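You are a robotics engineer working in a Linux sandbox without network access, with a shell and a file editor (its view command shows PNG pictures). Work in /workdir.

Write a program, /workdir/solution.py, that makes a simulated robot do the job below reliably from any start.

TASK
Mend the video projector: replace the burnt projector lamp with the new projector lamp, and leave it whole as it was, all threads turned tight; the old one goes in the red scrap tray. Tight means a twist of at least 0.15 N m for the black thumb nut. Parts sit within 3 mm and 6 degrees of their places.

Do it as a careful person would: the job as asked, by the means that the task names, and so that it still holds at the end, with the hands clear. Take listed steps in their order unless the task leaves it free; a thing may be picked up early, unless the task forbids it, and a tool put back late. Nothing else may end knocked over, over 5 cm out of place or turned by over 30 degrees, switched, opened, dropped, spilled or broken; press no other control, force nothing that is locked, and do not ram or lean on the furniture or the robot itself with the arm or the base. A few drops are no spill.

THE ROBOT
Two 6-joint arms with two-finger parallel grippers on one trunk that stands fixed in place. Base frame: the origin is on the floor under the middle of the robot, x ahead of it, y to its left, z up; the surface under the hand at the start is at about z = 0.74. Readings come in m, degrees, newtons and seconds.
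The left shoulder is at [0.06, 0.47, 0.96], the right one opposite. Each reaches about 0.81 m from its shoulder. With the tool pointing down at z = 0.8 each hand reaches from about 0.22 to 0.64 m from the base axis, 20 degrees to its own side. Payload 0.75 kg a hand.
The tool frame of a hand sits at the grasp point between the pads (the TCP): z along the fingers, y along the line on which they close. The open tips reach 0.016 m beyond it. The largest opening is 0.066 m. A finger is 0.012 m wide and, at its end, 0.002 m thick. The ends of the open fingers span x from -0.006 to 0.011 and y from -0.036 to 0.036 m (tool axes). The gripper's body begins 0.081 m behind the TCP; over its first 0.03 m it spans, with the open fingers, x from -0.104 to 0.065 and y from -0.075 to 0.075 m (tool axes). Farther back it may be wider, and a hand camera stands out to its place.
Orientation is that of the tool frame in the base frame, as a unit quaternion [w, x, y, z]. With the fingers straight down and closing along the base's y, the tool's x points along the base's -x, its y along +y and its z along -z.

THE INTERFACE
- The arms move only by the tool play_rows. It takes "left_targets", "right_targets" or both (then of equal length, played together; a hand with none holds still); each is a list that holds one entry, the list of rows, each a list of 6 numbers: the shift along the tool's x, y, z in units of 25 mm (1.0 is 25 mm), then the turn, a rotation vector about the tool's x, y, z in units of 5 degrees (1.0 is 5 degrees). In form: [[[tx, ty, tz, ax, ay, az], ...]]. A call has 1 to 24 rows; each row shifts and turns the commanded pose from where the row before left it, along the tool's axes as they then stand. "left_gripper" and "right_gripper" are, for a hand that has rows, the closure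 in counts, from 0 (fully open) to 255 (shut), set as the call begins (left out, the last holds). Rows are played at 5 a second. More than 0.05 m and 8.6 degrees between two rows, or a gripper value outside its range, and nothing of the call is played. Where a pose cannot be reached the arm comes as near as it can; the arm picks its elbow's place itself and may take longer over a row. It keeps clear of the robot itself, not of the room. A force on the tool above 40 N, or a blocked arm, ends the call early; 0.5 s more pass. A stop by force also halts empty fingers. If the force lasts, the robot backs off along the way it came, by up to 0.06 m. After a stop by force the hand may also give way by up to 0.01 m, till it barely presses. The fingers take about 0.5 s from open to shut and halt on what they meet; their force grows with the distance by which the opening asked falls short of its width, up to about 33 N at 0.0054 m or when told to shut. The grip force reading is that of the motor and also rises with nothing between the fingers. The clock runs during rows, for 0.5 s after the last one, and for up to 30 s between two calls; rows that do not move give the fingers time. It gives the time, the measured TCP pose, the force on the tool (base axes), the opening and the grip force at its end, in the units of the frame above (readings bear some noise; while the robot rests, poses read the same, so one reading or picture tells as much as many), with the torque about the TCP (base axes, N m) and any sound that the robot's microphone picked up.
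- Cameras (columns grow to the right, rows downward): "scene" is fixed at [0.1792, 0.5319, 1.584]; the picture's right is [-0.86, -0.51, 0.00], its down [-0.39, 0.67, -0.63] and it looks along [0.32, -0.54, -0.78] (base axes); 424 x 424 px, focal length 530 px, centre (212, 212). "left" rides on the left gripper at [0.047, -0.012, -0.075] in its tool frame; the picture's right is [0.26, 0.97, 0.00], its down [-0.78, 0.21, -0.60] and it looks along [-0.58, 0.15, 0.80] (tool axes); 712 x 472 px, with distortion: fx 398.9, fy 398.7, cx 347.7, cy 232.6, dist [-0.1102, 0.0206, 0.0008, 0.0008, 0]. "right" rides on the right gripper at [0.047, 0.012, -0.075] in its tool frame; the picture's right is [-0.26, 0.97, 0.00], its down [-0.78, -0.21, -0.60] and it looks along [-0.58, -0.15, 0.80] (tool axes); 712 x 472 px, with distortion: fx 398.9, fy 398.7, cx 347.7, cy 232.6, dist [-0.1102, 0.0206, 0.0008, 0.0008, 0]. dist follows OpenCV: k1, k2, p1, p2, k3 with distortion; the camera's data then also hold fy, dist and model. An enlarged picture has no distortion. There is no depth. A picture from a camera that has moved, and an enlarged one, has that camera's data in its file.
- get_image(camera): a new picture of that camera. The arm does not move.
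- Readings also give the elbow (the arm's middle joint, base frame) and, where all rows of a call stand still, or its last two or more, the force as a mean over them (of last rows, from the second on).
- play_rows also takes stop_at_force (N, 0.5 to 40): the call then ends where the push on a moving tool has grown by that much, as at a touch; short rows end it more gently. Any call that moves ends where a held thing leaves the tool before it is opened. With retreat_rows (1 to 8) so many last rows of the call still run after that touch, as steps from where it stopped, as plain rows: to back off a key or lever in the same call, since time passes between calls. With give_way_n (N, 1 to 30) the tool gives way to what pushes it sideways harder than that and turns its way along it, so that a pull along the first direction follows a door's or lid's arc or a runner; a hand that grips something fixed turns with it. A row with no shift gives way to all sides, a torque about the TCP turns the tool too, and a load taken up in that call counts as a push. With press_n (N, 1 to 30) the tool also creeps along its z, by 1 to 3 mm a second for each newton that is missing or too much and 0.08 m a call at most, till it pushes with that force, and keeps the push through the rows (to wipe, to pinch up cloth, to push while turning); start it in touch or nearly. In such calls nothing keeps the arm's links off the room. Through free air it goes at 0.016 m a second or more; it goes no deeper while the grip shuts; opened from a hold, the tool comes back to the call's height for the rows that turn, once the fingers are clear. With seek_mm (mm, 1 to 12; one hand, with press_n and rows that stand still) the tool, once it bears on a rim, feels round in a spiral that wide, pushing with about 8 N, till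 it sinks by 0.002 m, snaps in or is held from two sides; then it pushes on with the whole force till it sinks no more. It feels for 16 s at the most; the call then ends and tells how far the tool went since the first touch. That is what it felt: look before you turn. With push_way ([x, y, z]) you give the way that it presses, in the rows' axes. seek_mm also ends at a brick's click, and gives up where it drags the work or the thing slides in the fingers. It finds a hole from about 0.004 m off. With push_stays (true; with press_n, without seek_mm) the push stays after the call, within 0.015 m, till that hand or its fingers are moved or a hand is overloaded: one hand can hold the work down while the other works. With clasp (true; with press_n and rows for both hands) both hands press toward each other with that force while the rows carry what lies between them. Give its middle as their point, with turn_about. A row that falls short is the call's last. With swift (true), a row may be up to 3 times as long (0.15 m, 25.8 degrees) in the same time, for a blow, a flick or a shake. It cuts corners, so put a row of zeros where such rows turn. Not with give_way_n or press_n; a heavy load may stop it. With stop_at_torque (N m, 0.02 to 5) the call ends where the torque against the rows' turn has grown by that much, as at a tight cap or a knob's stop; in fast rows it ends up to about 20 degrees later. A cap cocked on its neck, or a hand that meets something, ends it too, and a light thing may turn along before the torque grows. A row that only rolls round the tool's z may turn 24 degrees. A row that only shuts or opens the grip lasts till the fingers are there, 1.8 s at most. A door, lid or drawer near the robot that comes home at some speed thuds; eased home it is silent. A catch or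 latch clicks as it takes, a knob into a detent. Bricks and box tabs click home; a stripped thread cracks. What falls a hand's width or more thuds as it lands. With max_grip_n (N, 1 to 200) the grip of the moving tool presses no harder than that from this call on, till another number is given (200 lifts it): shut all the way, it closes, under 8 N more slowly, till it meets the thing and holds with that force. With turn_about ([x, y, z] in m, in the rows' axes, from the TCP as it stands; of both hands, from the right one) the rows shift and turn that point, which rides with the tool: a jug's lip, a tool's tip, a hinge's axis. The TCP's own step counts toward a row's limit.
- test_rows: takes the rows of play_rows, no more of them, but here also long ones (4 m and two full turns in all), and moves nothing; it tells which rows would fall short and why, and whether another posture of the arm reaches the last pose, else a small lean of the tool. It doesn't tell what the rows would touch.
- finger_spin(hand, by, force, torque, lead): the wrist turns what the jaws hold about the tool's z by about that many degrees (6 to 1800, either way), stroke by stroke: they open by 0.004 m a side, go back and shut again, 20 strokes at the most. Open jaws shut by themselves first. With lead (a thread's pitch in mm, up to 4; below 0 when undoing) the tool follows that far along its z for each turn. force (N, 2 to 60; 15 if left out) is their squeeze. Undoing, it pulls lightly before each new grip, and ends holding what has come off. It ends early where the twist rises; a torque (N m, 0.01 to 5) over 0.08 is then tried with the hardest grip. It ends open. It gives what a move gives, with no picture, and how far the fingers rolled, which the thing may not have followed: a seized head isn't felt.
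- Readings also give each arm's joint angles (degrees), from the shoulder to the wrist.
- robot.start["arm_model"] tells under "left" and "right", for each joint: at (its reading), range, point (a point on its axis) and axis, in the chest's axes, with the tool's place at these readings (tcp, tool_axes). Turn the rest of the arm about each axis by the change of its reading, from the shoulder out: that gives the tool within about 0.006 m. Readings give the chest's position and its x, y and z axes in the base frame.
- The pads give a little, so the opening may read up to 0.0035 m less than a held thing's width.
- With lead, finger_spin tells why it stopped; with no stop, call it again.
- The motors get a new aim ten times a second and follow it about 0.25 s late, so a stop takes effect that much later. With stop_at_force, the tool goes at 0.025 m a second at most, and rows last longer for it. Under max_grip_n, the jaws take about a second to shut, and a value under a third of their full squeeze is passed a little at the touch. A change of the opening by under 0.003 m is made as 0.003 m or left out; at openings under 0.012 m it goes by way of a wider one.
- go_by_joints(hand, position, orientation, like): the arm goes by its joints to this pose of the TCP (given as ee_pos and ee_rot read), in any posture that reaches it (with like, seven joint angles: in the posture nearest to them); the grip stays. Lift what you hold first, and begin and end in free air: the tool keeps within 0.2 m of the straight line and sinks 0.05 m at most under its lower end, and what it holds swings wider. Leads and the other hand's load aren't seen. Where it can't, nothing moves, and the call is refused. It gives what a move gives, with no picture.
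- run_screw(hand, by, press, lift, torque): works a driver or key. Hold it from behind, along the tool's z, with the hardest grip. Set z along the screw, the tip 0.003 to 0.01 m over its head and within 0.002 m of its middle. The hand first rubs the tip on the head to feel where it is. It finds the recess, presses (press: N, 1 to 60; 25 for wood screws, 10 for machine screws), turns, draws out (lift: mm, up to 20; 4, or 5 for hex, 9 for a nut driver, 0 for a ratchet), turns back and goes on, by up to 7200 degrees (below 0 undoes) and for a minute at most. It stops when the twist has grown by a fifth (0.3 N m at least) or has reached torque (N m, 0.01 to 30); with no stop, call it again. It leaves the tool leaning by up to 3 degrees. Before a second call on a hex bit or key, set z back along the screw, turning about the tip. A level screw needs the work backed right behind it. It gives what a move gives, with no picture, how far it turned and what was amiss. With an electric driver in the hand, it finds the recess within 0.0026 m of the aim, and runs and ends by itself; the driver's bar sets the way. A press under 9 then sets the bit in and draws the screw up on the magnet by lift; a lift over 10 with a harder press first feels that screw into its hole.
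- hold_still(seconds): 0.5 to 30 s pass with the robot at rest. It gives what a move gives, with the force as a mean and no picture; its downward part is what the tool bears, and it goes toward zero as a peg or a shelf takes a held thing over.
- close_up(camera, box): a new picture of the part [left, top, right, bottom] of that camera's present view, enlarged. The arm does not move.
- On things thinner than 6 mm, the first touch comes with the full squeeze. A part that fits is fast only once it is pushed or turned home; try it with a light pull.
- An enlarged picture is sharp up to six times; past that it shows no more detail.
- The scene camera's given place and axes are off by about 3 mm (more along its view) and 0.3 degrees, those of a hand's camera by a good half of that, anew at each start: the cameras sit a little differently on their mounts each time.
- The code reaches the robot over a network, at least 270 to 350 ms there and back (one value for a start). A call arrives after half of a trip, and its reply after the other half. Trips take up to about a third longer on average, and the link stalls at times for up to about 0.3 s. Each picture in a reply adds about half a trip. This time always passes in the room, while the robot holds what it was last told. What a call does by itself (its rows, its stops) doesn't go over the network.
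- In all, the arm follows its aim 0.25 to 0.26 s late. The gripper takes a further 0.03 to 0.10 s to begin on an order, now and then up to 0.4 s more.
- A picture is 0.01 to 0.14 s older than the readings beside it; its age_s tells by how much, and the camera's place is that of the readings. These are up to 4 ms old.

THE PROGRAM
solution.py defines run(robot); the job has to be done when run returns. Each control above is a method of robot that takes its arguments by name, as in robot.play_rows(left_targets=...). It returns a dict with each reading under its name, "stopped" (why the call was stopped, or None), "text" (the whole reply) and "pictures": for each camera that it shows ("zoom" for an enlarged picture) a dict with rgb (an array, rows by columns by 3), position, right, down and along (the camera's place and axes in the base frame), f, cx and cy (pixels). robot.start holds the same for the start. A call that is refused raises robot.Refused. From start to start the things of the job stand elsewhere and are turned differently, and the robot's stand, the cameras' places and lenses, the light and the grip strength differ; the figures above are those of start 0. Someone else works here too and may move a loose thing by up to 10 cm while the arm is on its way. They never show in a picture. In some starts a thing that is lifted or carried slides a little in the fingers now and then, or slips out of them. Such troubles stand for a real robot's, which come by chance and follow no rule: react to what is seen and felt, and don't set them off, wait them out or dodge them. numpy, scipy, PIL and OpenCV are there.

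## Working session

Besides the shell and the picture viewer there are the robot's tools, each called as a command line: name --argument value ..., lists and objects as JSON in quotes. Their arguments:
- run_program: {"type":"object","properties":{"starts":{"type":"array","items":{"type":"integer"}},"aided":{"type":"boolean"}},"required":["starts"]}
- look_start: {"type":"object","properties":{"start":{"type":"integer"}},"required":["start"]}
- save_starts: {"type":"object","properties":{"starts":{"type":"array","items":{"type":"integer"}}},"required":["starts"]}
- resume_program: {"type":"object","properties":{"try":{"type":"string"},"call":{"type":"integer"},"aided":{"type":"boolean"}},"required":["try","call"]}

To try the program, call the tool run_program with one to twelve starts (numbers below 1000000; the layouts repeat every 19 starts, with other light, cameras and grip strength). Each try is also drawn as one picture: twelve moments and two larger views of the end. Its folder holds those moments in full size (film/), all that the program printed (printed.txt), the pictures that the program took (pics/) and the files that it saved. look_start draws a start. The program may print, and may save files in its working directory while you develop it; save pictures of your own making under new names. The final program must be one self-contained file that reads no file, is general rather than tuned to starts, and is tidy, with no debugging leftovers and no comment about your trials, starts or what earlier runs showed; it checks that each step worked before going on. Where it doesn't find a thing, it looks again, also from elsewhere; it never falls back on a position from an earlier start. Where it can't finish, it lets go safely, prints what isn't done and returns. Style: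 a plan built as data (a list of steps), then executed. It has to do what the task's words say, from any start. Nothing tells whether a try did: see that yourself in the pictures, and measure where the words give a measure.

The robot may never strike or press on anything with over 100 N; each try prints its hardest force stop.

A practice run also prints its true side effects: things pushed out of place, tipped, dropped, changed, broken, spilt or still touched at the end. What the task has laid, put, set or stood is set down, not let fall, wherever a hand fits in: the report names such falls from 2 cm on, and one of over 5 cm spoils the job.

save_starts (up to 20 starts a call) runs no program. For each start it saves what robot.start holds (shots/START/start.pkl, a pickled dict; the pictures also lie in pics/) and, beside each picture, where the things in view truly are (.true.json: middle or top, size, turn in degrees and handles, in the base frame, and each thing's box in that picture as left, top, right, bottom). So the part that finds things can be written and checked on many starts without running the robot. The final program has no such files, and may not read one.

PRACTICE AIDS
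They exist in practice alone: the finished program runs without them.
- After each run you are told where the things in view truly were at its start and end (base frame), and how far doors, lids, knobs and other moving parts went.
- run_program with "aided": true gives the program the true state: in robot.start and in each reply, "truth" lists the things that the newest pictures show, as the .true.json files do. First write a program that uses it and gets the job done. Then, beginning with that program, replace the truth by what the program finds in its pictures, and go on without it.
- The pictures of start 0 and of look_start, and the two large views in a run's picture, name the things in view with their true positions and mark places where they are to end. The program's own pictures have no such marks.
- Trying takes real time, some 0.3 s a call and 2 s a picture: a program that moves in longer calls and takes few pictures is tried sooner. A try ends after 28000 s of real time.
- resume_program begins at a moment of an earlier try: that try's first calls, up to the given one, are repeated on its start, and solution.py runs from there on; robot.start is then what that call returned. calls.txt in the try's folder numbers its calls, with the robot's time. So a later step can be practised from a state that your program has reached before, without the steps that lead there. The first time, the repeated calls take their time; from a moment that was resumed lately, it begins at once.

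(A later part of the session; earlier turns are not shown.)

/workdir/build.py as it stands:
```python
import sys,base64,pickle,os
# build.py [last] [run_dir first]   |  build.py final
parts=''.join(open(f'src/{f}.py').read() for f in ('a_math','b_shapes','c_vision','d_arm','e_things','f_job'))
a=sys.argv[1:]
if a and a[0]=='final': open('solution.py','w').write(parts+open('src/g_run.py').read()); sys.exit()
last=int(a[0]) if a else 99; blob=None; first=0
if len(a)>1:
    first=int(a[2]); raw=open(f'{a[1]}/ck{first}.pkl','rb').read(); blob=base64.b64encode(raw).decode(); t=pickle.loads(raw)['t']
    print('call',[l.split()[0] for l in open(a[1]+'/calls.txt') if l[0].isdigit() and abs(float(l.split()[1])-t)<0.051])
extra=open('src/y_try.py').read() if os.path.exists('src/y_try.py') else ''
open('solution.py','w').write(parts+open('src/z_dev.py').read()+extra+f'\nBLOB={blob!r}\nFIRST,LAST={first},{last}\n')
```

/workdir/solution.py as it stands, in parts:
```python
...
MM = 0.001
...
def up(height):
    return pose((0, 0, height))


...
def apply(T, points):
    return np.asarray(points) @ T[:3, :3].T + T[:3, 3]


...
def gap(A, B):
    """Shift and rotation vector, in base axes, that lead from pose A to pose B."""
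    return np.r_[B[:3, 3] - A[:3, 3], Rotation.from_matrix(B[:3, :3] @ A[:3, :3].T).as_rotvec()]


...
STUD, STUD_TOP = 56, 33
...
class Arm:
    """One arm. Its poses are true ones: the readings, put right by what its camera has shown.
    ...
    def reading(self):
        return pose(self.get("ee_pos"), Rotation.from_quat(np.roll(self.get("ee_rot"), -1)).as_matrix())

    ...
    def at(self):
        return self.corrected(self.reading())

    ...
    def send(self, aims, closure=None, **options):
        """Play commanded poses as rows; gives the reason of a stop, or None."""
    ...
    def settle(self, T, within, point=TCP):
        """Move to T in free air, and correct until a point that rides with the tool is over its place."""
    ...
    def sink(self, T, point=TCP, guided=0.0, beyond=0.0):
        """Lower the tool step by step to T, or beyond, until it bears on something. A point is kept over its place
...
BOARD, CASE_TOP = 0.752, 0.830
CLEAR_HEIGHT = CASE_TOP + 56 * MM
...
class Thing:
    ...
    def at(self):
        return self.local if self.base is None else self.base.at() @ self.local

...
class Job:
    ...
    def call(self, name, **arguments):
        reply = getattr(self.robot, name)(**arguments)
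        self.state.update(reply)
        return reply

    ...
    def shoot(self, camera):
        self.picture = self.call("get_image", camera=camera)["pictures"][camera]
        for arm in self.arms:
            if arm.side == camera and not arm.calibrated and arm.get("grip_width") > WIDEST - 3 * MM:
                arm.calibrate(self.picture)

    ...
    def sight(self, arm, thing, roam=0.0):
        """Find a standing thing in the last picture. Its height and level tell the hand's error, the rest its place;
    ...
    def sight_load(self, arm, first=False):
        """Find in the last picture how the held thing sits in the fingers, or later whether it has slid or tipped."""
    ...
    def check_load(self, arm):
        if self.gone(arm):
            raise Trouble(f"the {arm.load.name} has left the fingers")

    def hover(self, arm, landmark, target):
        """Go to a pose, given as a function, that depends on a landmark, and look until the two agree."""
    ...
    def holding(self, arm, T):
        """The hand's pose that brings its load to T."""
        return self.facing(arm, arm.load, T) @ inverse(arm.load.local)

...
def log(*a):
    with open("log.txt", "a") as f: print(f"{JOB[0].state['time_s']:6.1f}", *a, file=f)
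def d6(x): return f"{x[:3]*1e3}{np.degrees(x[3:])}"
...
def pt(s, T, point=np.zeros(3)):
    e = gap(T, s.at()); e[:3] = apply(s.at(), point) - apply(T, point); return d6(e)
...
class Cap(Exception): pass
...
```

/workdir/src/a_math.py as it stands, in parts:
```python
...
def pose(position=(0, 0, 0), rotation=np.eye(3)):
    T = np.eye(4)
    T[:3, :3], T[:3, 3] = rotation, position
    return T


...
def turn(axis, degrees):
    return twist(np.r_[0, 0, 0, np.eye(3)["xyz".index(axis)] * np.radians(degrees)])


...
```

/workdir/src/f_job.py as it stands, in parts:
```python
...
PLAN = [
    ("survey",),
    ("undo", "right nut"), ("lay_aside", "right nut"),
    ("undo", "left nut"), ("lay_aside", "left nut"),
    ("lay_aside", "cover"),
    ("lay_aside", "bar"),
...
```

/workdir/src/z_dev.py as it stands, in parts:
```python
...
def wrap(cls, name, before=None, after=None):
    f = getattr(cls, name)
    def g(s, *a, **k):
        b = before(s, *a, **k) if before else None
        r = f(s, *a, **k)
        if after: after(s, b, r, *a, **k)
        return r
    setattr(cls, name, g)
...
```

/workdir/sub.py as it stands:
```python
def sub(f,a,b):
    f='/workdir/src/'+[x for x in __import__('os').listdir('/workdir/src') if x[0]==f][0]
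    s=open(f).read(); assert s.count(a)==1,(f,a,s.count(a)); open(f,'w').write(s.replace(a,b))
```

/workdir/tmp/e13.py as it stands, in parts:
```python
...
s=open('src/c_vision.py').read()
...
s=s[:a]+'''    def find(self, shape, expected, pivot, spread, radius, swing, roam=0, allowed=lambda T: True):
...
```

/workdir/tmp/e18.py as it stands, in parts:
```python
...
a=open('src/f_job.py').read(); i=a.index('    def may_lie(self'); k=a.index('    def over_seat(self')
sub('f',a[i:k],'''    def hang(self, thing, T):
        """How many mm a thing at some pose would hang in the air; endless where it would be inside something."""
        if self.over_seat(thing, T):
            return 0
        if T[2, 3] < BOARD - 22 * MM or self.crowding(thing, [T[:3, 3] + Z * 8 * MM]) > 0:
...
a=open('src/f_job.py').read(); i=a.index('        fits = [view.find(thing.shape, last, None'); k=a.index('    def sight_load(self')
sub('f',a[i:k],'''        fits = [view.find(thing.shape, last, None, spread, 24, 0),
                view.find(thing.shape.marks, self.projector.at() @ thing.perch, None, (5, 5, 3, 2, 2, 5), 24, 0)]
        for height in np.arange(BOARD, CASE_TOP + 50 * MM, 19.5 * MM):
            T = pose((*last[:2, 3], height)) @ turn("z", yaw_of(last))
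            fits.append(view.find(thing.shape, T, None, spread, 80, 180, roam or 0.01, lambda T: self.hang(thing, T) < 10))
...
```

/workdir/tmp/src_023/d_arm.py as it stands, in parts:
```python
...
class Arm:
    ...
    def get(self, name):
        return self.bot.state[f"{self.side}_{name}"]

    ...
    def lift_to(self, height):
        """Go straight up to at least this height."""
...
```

```bash
cd /workdir; awk '/===== 10/,/===== 11/' runs/026_start315/log.txt | cut -c1-200 | head -120
```

```text
 929.8 ===== 10 fit ['cover']
 929.8   grip cover ('left', 15, 0)
 929.8   grip cover ('left', 15, 0)
 936.2 v069 sight l cover 1.00/277 1.00/277 OK err [-0.9 -4.5 -0.5][-2.0  0.5 -0.5] moved [ 0.4 -0.5] -0.5
 939.0 v070 sight l cover 0.99/252 0.99/252 OK err [-0.9 -4.5 -0.0][-1.7  0.4 -0.5] moved [-0.5 -0.5] -0.1
 943.1   settle True 2 [-0.3  1.1  0.5][-0.1 -0.2  0.1]
 948.3   sink 3 [-0.2 -0.3 -0.6][-0.5 -0.2  0.1] F [0.2, 0.6, 2.6]
 952.3 v071 load cover 0.98/190 change [ 0.9  0.0 -0.2][-0.1  0.2  0.3]
 961.7 v072 sight l projector 0.80/28 0.45/18 OK err [-4.1 -8.5 -0.4][-2.4 -0.1 -1.4] moved [0.0 0.0] 0.0
 961.7 v072 load cover 1.00/144 change [0.0 0.0 0.0][0.0 0.0 0.0]
 964.4   settle True 1 [-0.7  1.0 -0.9][ 0.5 -0.3  0.0]
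 964.4 v073 load cover 0.99/143 change [0.0 0.0 0.0][0.0 0.0 0.0]
 964.4 v073 sight l projector 0.97/58 1.00/60 OK err [-4.3 -6.7 -0.6][-2.7 -0.2 -1.3] moved [ 0.0 -0.0] 0.0
 973.6   settle True 5 [-0.1 -0.4 -0.7][-0.2 -0.2  0.0]
 980.0   sink 4 [ 0.5 -0.6 14.8][-0.4 -0.6 -0.2] F [2.8, -4.6, 8.6]
 983.4   settle True 1 [-0.3 -0.9  0.6][-0.2 -0.2 -0.1]
 983.4 v074 load cover 0.98/141 change [0.0 0.0 0.0][0.0 0.0 0.0]
 983.4 v074 sight l projector 0.95/63 0.95/63 OK err [-4.4 -5.1 -0.6][-2.7 -0.3 -1.2] moved [-0.0  0.0] -0.0
 990.8   settle True 4 [0.3 0.6 2.9][0.1 0.1 0.2]
 995.8   sink 3 [ 0.6 -1.1 14.6][-0.5 -0.2 -0.1] F [4.4, -6.1, 7.9]
 997.6 v075 load cover 0.99/142 change [0.0 0.0 0.0][0.0 0.0 0.0]
 997.6 v075 sight l projector 0.97/76 0.99/77 OK err [-4.2 -4.8 -0.6][-2.8 -0.3 -1.0] moved [0.0 0.0] -0.0
1001.8   settle True 2 [-0.5 -0.1 -1.4][-0.1  0.2 -0.1]
1008.2   sink 4 [ 0.8 -1.1 14.6][-0.4 -0.5 -0.4] F [5.7, -6.6, 8.1]
1009.9 v076 load cover 0.99/142 change [0.0 0.0 0.0][0.0 0.0 0.0]
1009.9 v076 sight l projector 0.97/76 0.99/77 OK err [-4.1 -4.7 -0.5][-2.8 -0.2 -0.9] moved [0.0 0.0] 0.0
1020.5   settle True 6 [ 0.6 -0.3  3.1][ 0.1 -0.7  0.2]
1028.7   sink 5 [ 0.4 -0.4 14.5][-0.1 -0.8  0.3] F [2.0, -2.7, 10.9]
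1033.5   settle True 1 [-0.6 -0.8 -0.2][ 0.0 -0.2 -0.2]
1033.5 v077 load cover 1.00/144 change [ 0.0 -0.2 -0.0][ 0.4  0.1 -0.4]
1033.5 v077 sight l projector 1.00/78 1.00/77 OK err [-3.8 -4.7 -0.6][-2.9 -0.2 -0.8] moved [-0.0  0.0] 0.0
1036.2   settle True 1 [-0.1 -0.6  0.8][-0.4  0.2 -0.3]
1044.2   sink 5 [ 0.2  0.4 14.1][-0.3  0.3  0.1] F [0.0, -1.2, 10.1]
1047.3 v078 load cover 1.00/144 change [0.0 0.0 0.0][0.0 0.0 0.0]
1047.3 v078 sight l projector 0.91/64 0.93/65 OK err [-3.6 -4.6 -0.5][-2.9 -0.2 -0.7] moved [0.0 0.0] 0.0
1057.0   settle True 6 [ 0.2 -0.3 -1.1][-0.1 -0.1 -0.0]
1066.7   sink 6 [ 0.9 -1.4 15.0][-0.5 -0.6  0.0] F [0.3, -1.4, 9.5]
1071.6   settle True 1 [-1.0  1.7 -3.4][0.7 0.3 0.1]
1071.6 v079 load cover 1.00/144 change [0.0 0.0 0.0][0.0 0.0 0.0]
1071.6 v079 sight l projector 0.98/60 0.98/60 OK err [-3.6 -4.4 -0.5][-2.9 -0.1 -0.8] moved [0.0 0.0] -0.0
1079.4   settle True 4 [-0.1 -0.0 -0.6][ 0.1 -0.2 -0.1]
1088.9   sink 6 [ 0.2 -1.1 14.0][-0.3 -0.7  0.1] F [-0.1, -2.7, 10.8]
1093.6   settle True 1 [-0.7 -0.5 -1.1][-0.1 -0.5 -0.3]
1093.6 v080 load cover 0.99/143 change [0.0 0.0 0.0][0.0 0.0 0.0]
1093.6 v080 sight l projector 0.96/74 0.96/76 OK err [-3.5 -4.4 -0.5][-2.9 -0.1 -0.7] moved [-0.0  0.0] 0.0
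1103.4   settle True 6 [ 0.4 -0.4  0.5][-0.2 -0.1 -0.0]
1111.3   sink 5 [ 1.4 -1.3 15.0][-0.5 -0.7 -0.4] F [1.9, -4.2, 8.3]
1116.3   settle True 1 [-0.6  0.1 -3.0][ 0.5 -0.2 -0.2]
1116.3 v081 load cover 1.00/144 change [0.0 0.0 0.0][0.0 0.0 0.0]
1116.3 v081 sight l projector 0.92/66 0.90/65 OK err [-3.5 -4.1 -0.4][-2.9 -0.1 -0.7] moved [0.0 0.0] 0.0
1130.7   settle False 9 [ 0.5 -1.3 -1.3][-0.7 -0.3  0.1]
1137.4   sink 4 [ 1.2 -1.4 14.8][-0.9 -0.4 -0.2] F [3.1, -6.9, 8.7]
1139.2   spot cover [-150.0  285.0]
1146.5 v082 load cover 1.00/144 change [ 0.1  0.3 -0.1][-0.5  0.2  0.1]
1150.5   settle True 2 [-1.1  1.2 -0.2][-0.2 -0.0 -0.2]
1157.5   sink 4 [ 0.4  0.1 -0.8][-0.9 -0.6  0.1] F [-1.9, 0.8, 10.0]
1163.1 v083 sight l cover 1.00/268 1.00/269 OK err [-3.5 -4.1 -0.3][-2.1  0.4 -0.7] moved [1.7 1.4] 0.2
1163.1 PRINT Trouble: the cover doesn't go into its place.
1163.1   grip cover ('left', 15, 0)
1163.1   grip cover ('left', 15, 0)
1165.6 v084 sight l cover 1.00/266 1.00/266 OK err [-3.5 -4.1 -0.3][-1.9  0.5 -0.7] moved [-0.1  0.2] -0.0
1168.4 v085 sight l cover 0.98/241 0.98/242 OK err [-3.5 -4.1 -0.2][-1.6  0.4 -0.7] moved [-0.5 -0.7] -0.2
1170.9   settle True 1 [-0.1 -0.6 -0.7][-0.1  0.2 -0.3]
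1175.8   sink 3 [-0.4  0.3 -0.9][-0.0  0.4  0.2] F [0.1, -1.0, 2.8]
1179.8 v086 load cover 0.98/191 change [ 0.6 -0.0 -0.0][0.0 0.1 0.2]
1189.2 v087 sight l projector 0.83/39 0.34/25 OK err [-3.9 -6.6 -0.7][-2.5 -0.2 -1.2] moved [0.0 0.0] -0.0
1189.2 v087 load cover 0.99/143 change [0.0 0.0 0.0][0.0 0.0 0.0]
1191.9   settle True 1 [ 0.6 -0.4 -0.0][ 0.2  0.6 -0.0]
1191.9 v088 load cover 0.99/144 change [0.0 0.0 0.0][0.0 0.0 0.0]
1191.9 v088 sight l projector 0.97/65 0.96/64 OK err [-4.3 -6.2 -0.7][-2.6 -0.2 -1.1] moved [-0.0  0.0] -0.0
1196.8   settle True 2 [-0.2 -0.1  0.8][ 0.3  0.1 -0.1]
1212.6   sink 10 [ 1.6 -2.5 15.0][-0.9 -1.7 -0.2] F [-5.5, 7.0, 10.3]
1217.6   settle True 1 [-0.4 -1.0 -1.2][-0.1 -0.9 -0.7]
1217.6 v089 load cover 0.98/142 change [0.0 0.0 0.0][0.0 0.0 0.0]
1217.6 v089 sight l projector 0.82/65 0.84/66 OK err [-4.4 -5.4 -0.7][-2.7 -0.2 -0.9] moved [0.0 0.0] -0.0
1231.9   settle True 8 [-0.4  0.5 -1.6][ 0.9 -0.1 -0.2]
1238.3   sink 4 [ 0.5 -0.8 14.5][ 0.2 -0.4  0.0] F [4.6, -6.9, 8.3]
1240.1 v090 load cover 1.00/145 change [0.0 0.0 0.0][0.0 0.0 0.0]
1240.1 v090 sight l projector 0.99/73 0.99/73 OK err [-4.1 -5.3 -0.8][-2.8 -0.2 -1.0] moved [-0.0  0.0] -0.0
1244.6   settle True 2 [-0.0 -0.4  2.2][ 0.0 -0.1  0.0]
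1252.7   sink 5 [ 1.5 -0.5 14.4][-0.3 -0.4 -0.1] F [3.1, -5.5, 6.8]
1254.5 v091 load cover 0.99/143 change [0.0 0.0 0.0][0.0 0.0 0.0]
1254.5 v091 sight l projector 0.99/77 0.99/78 OK err [-3.7 -4.6 -0.7][-2.9 -0.2 -1.0] moved [-0.0 -0.0] 0.0
1260.2   settle True 3 [ 0.6 -0.3  0.8][ 0.0 -0.0 -0.1]
1266.6   sink 4 [ 0.5 -0.0 13.3][-0.2 -0.1  0.3] F [3.7, -5.4, 7.7]
1268.4 v092 load cover 1.00/145 change [ 0.0 -0.5 -0.1][ 1.0  0.1 -0.4]
1268.4 v092 sight l projector 0.98/60 0.98/60 OK err [-3.9 -4.1 -0.7][-2.9 -0.1 -0.9] moved [0.0 0.0] 0.0
1282.6   settle False 9 [ 0.9 -1.6 -0.6][-0.3 -0.2  0.1]
1289.0   sink 4 [ 1.2  0.9 14.0][ 0.1 -0.2 -0.1] F [3.4, -4.1, 9.1]
1290.8 v093 load cover 1.00/145 change [0.0 0.0 0.0][0.0 0.0 0.0]
1290.8 v093 sight l projector 0.99/76 0.99/78 OK err [-3.3 -4.4 -0.7][-2.9 -0.1 -0.7] moved [0.0 0.0] -0.0
1303.4   settle True 8 [ 0.5 -0.5 -0.6][ 0.3 -0.4  0.0]
1313.0   sink 6 [ 1.8 -1.6 14.6][ 0.1 -1.1 -0.3] F [3.3, -5.5, 10.1]
1319.6   settle True 3 [0.0 0.4 2.7][ 1.1 -0.3  0.1]
1319.6 v094 load cover 1.00/145 change [0.0 0.0 0.0][0.0 0.0 0.0]
1319.6 v094 sight l projector 0.93/43 0.93/43 OK err [-3.3 -4.6 -0.7][-3.0 -0.1 -0.7] moved [-0.0  0.0] -0.0
1328.3   settle True 5 [-0.0 -0.1  2.3][-0.1 -0.1 -0.2]
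1343.1   sink 9 [-0.3 -0.4 -0.6][-0.6 -0.2 -0.1] F [1.9, -4.5, 8.5]
1348.6 v095 sight l cover 0.91/241 0.92/244 OK err [-2.6 -4.3 -0.3][-3.0  0.2 -0.6] moved [-0.0  0.0] 0.0
1348.6 v095 sight l projector 0.83/122 0.84/123 OK err [-1.9 -4.3 -0.3][-3.1  0.3 -0.5] moved [-0.0  0.0] 0.0
1348.6 v095 stands cover 0.95/178 [ 0.3 -0.6 -0.0][-0.1 -0.2  0.1]
1348.6 ===== 11 fit ['right nut']
```

```bash
cd /workdir; python3 -c "
import cv2,numpy as np
r='runs/026_start315'
ims=[cv2.imread(f'{r}/v{v:03d}.jpg') for v in (72,73,77,95)]
cv2.imwrite('tmp/a.png',np.vstack([np.hstack(ims[:2]),np.hstack(ims[2:])]))"
```

```text
(no output)
```

View /workdir/tmp/a.png

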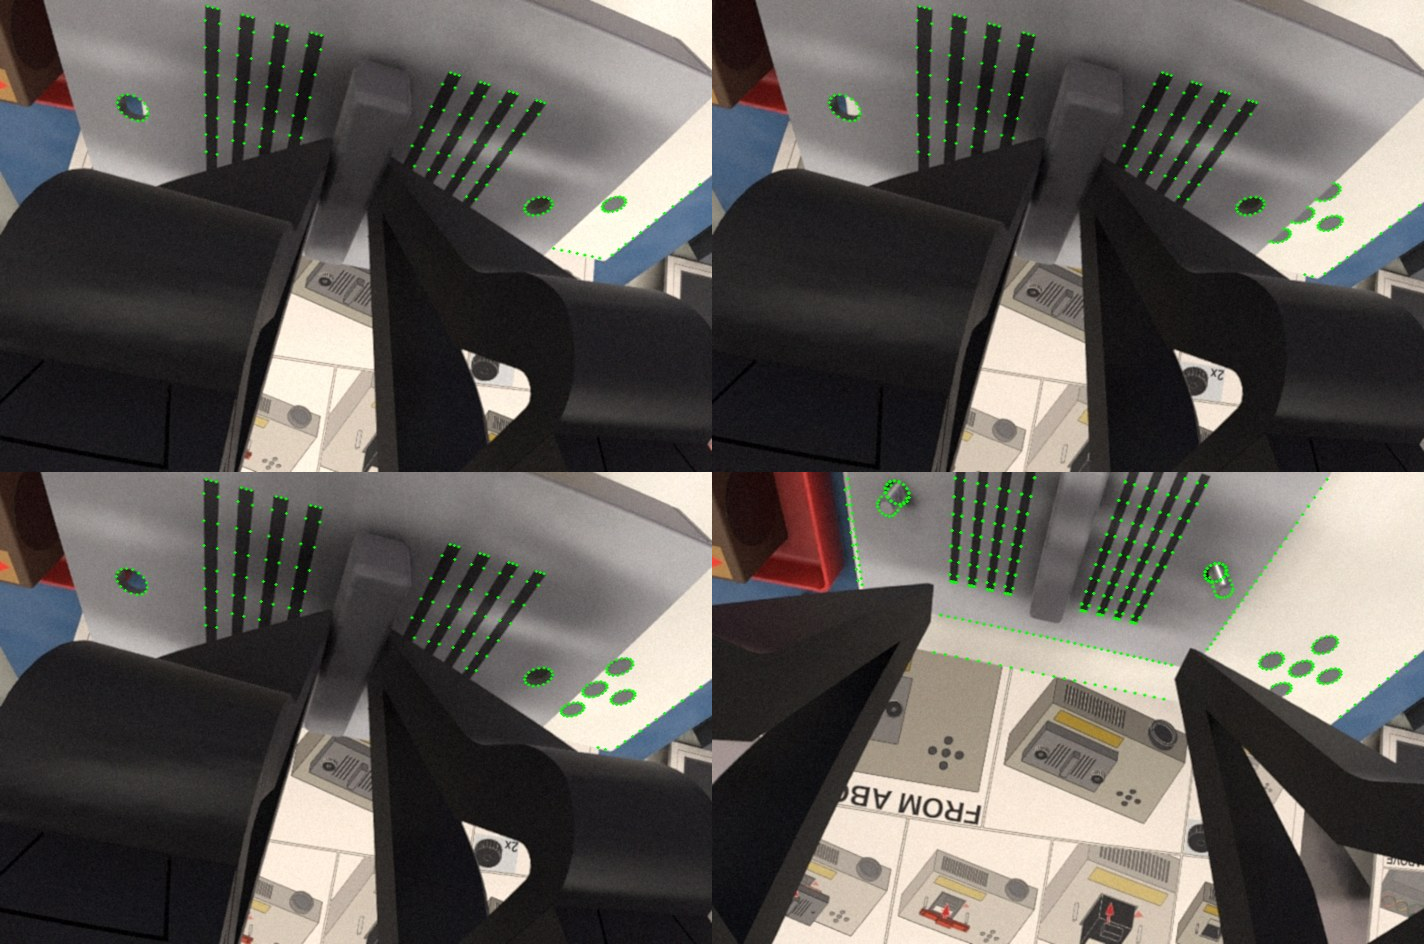

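```bash
cd /workdir; cat > src/y_try.py <<'EOF'

def seek(self, wide):
    down = (self.sent[:3, :3].T @ -Z).tolist()
    a = self.at(); s = self.sent; r0 = self.reading()
    stop = self.send([self.sent] * 2, press_n=6, seek_mm=wide, push_way=down)
    log("  SEEK", stop, d6(gap(a, self.at())), "sent-reading before", d6(gap(r0, s)), "\n", self.bot.state["text"])
Arm.seek = seek
def insert(self, arm):
        thing, landmark = arm.load, self.landmark(self.projector)
        poise = max(thing.entry + 9 * MM, 40 * MM - thing.perch[2, 3])

        def target(height):
            return up(height) @ self.holding(arm, self.projector.at() @ thing.perch)

        self.hover(arm, landmark, lambda: target(CLEAR_HEIGHT - CASE_TOP - thing.perch[2, 3]))
        self.sight_load(arm)
        for attempt in range(3):
            arm.settle(target(poise), 2.5 * MM)
            self.check_load(arm)
            self.shoot(arm.side)
            self.sight_load(arm)
            self.sight(arm, landmark)
            point = apply(thing.local, Z * (STUD_TOP * MM - thing.entry) * (thing is self.cover))
            arm.settle(target(thing.entry + 7 * MM), 0.7 * MM, point)
            height = arm.sink(target(0), point, thing.entry, 4 * MM)
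            self.check_load(arm)
            if height > (1.5 if thing.round else 4) * MM:
                arm.seek(4)
                log("  after", pt(arm, target(0), point))
                self.shoot(arm.side); self.sight_load(arm)
                self.call("play_rows", **{f"{arm.side}_targets": [[[0]*6]*2]})
                log("  after still", pt(arm, target(0), point), self.state["text"])
            raise Cap()
Job.insert = insert
EOF
python3 build.py 11 runs/026_start315 10; cp solution.py tmp/s315.py; python3 build.py 14 runs/026_start322 13; cp solution.py tmp/s322.py; cp tmp/s315.py solution.py
```

```text
call ['439']
call ['607']
```

resume_program --try "026_start315" --call 439

```text
start 315: the program ran to its end; ended at 984 s after 31 calls; force stops 0; side effects: pj cover is still touched; picture: runs/027_start315/film.png
truly, at the start (base frame, m): new projector lamp middle [0.56, 0.323, 0.786], turned 7.0 degrees; grey lamp cover middle [0.447, 0.015, 0.848], turned -90.0 degrees; black thumb nut middle [0.447, 0.071, 0.858], turned -90.0 degrees; black thumb nut middle [0.447, -0.041, 0.858], turned -90.0 degrees; red scrap tray top [0.497, -0.175, 0.756], turned 90.0 degrees; blue screen spray middle [0.272, -0.29, 0.795], turned -90.0 degrees; video projector middle [0.439, 0.07, 0.807], turned -90.0 degrees; red scrap tray middle [0.497, -0.175, 0.766], turned -90.0 degrees; yellow swab tube middle [0.268, -0.348, 0.78], turned -90.0 degrees; purple screen cloth middle [0.413, -0.35, 0.759], its own corners [[0.345, -0.26, 0.759], [0.418, -0.342, 0.741], [0.466, -0.396, 0.741], [0.441, -0.247, 0.74]], 24% lying open; blue job board middle [0.507, 0.06, 0.746], turned -90.0 degrees; orange dust blower middle [0.582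, -0.305, 0.792], turned -90.0 degrees; green polish jar middle [0.272, 0.412, 0.769], turned -90.0 degrees; projector leaflet middle [0.682, 0.06, 0.885], turned -90.0 degrees; red screen brush middle [0.268, 0.472, 0.785], turned -90.0 degrees
truly, at the end (base frame, m): grey lamp cover middle [0.448, 0.014, 0.848], turned -90.0 degrees; black thumb nut middle [0.269, 0.195, 0.759], turned -24.0 degrees; burnt projector lamp middle [0.505, -0.175, 0.79], turned -91.0 degrees; red scrap tray top [0.497, -0.175, 0.756], turned 90.0 degrees; video projector middle [0.439, 0.07, 0.807], turned -90.0 degrees; blue job board middle [0.507, 0.06, 0.746], turned -90.0 degrees; red scrap tray middle [0.497, -0.175, 0.766], turned -90.0 degrees; projector leaflet middle [0.682, 0.06, 0.885], turned -90.0 degrees; purple screen cloth middle [0.413, -0.35, 0.759], its own corners [[0.345, -0.26, 0.759], [0.418, -0.342, 0.741], [0.466, -0.396, 0.741], [0.441, -0.247, 0.74]], 24% lying open; orange dust blower middle [0.582, -0.305, 0.792], turned -90.0 degrees
CAP
```

```bash
cd /workdir; cut -c1-600 runs/027_start315/log.txt | tail -n 60; tail -n 8 runs/027_start315/calls.txt | cut -c1-400
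```

```text
 945.5   sink 3 [-0.6 -0.5  0.1][-0.0 -0.0 -0.6] F [-0.2, -0.8, 3.2]
 949.1 v071 load cover 0.98/193 change [ 0.4 -0.0 -0.2][-0.1  0.1 -0.2]
 957.0 v072 sight l projector 0.84/38 0.27/20 OK err [-2.2 -7.8 -0.5][-2.4 -0.2 -0.7] moved [ 0.0 -0.0] -0.0
 957.0 v072 load cover 0.99/143 change [0.0 0.0 0.0][0.0 0.0 0.0]
 962.2   settle True 3 [ 0.1 -0.2 -2.6][ 0.2  0.3 -0.1]
 962.2 v073 load cover 0.99/143 change [0.0 0.0 0.0][0.0 0.0 0.0]
 962.2 v073 sight l projector 0.96/75 0.97/76 OK err [-3.4 -5.7 -0.6][-2.6 -0.2 -0.8] moved [0.0 0.0] -0.0
 966.2   settle True 2 [ 0.0  0.5 -2.8][-0.2 -0.1 -0.0]
 974.8   sink 6 [ 0.5 -0.8 14.6][-0.5 -0.4  0.2] F [0.8, -1.5, 8.8]
 982.0   !! play_rows stopped in row 2 (left hand): it sank and bears again, or is held from two sides; the commanded pose is now the measured one [] 
 982.0   SEEK stopped in row 2 (left hand): it sank and bears again, or is held from two sides; the commanded pose is now the measured one [ -2.3   1.0 -15.9][-2.8 -1.8 -1.5] sent-reading before [ -3.2   1.3 -10.5][ 0.3  0.3 -0.1] 
 time_s: 982.0
left_ee_pos: [0.4456, 0.0115, 0.8705]
left_ee_rot: [0.168, 0.007, 0.986, -0.014]
left_force: [2.0, -3.9, 2.7]
left_mean force: [0.49, -1.35, 6.29]
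left_moment: [0.33, 0.08, 0.09]
left_grip_width: 0.0114
left_grasp_force: 28.2
left_joint angles: [54.8, 47.2, 0.0, 54.7, -16.1, 66.2, 58.8]
left_elbow: [0.2099, 0.2572, 1.1201]
right_ee_pos: [0.3343, -0.4207, 1.0197]
right_ee_rot: [0.011, -0.008, 1.0, -0.011]
right_force: [0.8, 0.8, 0.2]
right_mean force: [0.15, 0.04, 0.1]
right_moment: [0.01, -0.01, 0.0]
right_grip_width: 0.066
right_grasp_force: 0.0
right_joint angles: [11.3, -15.2, 0.0, 114.0, -1.6, 80.2, 10.7]
right_elbow: [0.039, -0.474, 1.2652]
left joints allow a turn about the tool's z of: [230.0, -110.0]
the left tool went since the first touch: [-0.0017, 0.0014, -0.0156]
chest position: [-0.0002, -0.0, 0.96]
chest axes: [[1.0, 0.0, 0.0001], [0.0, 1.0, 0.0], [-0.0001, 0.0, 1.0]]
stopped in row 2 (left hand): it sank and bears again, or is held from two sides; the commanded pose is now the measured one
 982.0   after [-1.1 -1.0 -1.2][-3.4 -2.3 -1.3]
 982.0 v074 load cover 0.94/134 change [ 0.6  1.3 -1.1][-2.4  1.4  0.7]
 983.8   after still [-1.5 -0.4 -0.2][-0.9 -0.9 -1.3] time_s: 983.8
left_ee_pos: [0.4456, 0.0115, 0.8706]
left_ee_rot: [0.168, 0.007, 0.986, -0.014]
left_force: [2.5, -2.5, 2.0]
left_mean force: [1.78, -3.14, 1.51]
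left_moment: [0.28, 0.11, 0.06]
left_grip_width: 0.0114
left_grasp_force: 27.8
left_joint angles: [54.8, 47.1, 0.0, 54.7, -16.1, 66.2, 58.8]
left_elbow: [0.2099, 0.2572, 1.1201]
right_ee_pos: [0.3343, -0.4207, 1.0197]
right_ee_rot: [0.011, -0.008, 1.0, -0.011]
right_force: [0.5, -0.2, 0.2]
right_mean force: [0.05, 0.29, 0.23]
right_moment: [0.02, -0.02, -0.01]
right_grip_width: 0.066
right_grasp_force: 0.1
right_joint angles: [11.3, -15.2, 0.0, 114.0, -1.6, 80.2, 10.7]
right_elbow: [0.039, -0.474, 1.2652]
left joints allow a turn about the tool's z of: [230.0, -110.0]
chest position: [-0.0001, -0.0, 0.96]
chest axes: [[1.0, 0.0, 0.0], [0.0, 1.0, 0.0], [0.0, 0.0, 1.0]]
 983.8 PRINT CAP
463 969.1 s play_rows
464 970.5 s play_rows
465 972.0 s play_rows
466 973.4 s play_rows
467 974.8 s play_rows
468 982.0 s play_rows
469 982.3 s get_image
470 983.8 s play_rows
```

```bash
cd /workdir; cat sub.py; cat > tmp/e23.py <<'EOF'
from sub import sub
sub('d', '''    def roll(self, end):''', '''    def feel_in(self, T):
        """Bearing on a rim, feel round in a spiral till the load sinks. Gives the height over T that is left."""
        self.send([self.sent] * 2, press_n=5, seek_mm=4, push_way=(-self.sent[2, :3]).tolist())
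        return self.at()[2, 3] - T[2, 3]

    def roll(self, end):''')
EOF
PYTHONPATH=. python3 tmp/e23.py
cat > src/y_try.py <<'EOF'

wrap(Arm, "feel_in", lambda s, T: (s.at(), s.bot.state["time_s"]), lambda s, b, r, T: log("  SEEK", f"{r*1e3:.1f} in {s.bot.state['time_s']-b[1]:.0f}s", d6(gap(b[0], s.at())), "F", s.get("force"), s.bot.state["text"].split("\n")[-1]))
_insert = Job.insert
def insert(self, arm):
        thing, landmark = arm.load, self.landmark(self.projector)
        poise = max(thing.entry + 9 * MM, 40 * MM - thing.perch[2, 3])

        def target(height):
            return up(height) @ self.holding(arm, self.projector.at() @ thing.perch)

        self.hover(arm, landmark, lambda: target(CLEAR_HEIGHT - CASE_TOP - thing.perch[2, 3]))
        self.sight_load(arm)
        for attempt, r in enumerate((2, 2, 2.5, 2.5, 3, 3.5, 7)):
            arm.settle(target(poise), 2.5 * MM)
            self.check_load(arm)
            self.shoot(arm.side)
            self.sight_load(arm)
            self.sight(arm, landmark)
            shift = pose(turn("z", 137.5 * attempt)[:3, 0] * r * MM)
            log("TRIAL", shift[:2, 3] * 1e3)
            point = apply(thing.local, Z * (STUD_TOP * MM - thing.entry) * (thing is self.cover))
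            arm.settle(shift @ target(thing.entry + 7 * MM), 0.7 * MM, point)
            height = arm.sink(shift @ target(0), point, thing.entry, 4 * MM)
            self.check_load(arm)
            if height > (1.5 if thing.round else 4) * MM:
                arm.feel_in(target(0))
                log("  after", pt(arm, target(0), point))
            arm.lift_to(target(poise - 4 * MM)[2, 3])
        _insert(self, arm)
Job.insert = insert
PLAN[12:14] = [PLAN[13]]
SPAN = 1400
EOF
python3 build.py 13 runs/026_start315 10
```

```text
def sub(f,a,b):
    f='/workdir/src/'+[x for x in __import__('os').listdir('/workdir/src') if x[0]==f][0]
    s=open(f).read(); assert s.count(a)==1,(f,a,s.count(a)); open(f,'w').write(s.replace(a,b))
call ['439']
```

resume_program --try "026_start315" --call 439

```text
start 315: the program ran to its end; ended at 1799 s after 507 calls; force stops 0; side effects: none; picture: runs/028_start315/film.png
truly, at the start (base frame, m): new projector lamp middle [0.56, 0.323, 0.786], turned 7.0 degrees; grey lamp cover middle [0.447, 0.015, 0.848], turned -90.0 degrees; black thumb nut middle [0.447, 0.071, 0.858], turned -90.0 degrees; black thumb nut middle [0.447, -0.041, 0.858], turned -90.0 degrees; red scrap tray top [0.497, -0.175, 0.756], turned 90.0 degrees; blue screen spray middle [0.272, -0.29, 0.795], turned -90.0 degrees; video projector middle [0.439, 0.07, 0.807], turned -90.0 degrees; red scrap tray middle [0.497, -0.175, 0.766], turned -90.0 degrees; yellow swab tube middle [0.268, -0.348, 0.78], turned -90.0 degrees; purple screen cloth middle [0.413, -0.35, 0.759], its own corners [[0.345, -0.26, 0.759], [0.418, -0.342, 0.741], [0.466, -0.396, 0.741], [0.441, -0.247, 0.74]], 24% lying open; blue job board middle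 [0.507, 0.06, 0.746], turned -90.0 degrees; orange dust blower middle [0.582, -0.305, 0.792], turned -90.0 degrees; green polish jar middle [0.272, 0.412, 0.769], turned -90.0 degrees; projector leaflet middle [0.682, 0.06, 0.885], turned -90.0 degrees; red screen brush middle [0.268, 0.472, 0.785], turned -90.0 degrees
truly, at the end (base frame, m): grey lamp cover middle [0.437, 0.017, 0.848], turned -91.0 degrees; black thumb nut middle [0.438, 0.073, 0.864], turned -25.0 degrees; burnt projector lamp middle [0.505, -0.175, 0.79], turned -91.0 degrees; video projector middle [0.43, 0.072, 0.807], turned -92.0 degrees; blue job board middle [0.507, 0.06, 0.746], turned -90.0 degrees; projector leaflet middle [0.682, 0.06, 0.885], turned -90.0 degrees; purple screen cloth middle [0.413, -0.35, 0.759], its own corners [[0.345, -0.26, 0.759], [0.418, -0.342, 0.741], [0.466, -0.396, 0.741], [0.441, -0.247, 0.74]], 24% lying open; red scrap tray middle [0.497, -0.175, 0.766], turned -90.0 degrees; orange dust blower middle [0.582, -0.305, 0.792], turned -90.0 degrees; screen care caddy middle [0.452, 0.485, 0.755], turned -90.0 degrees
```

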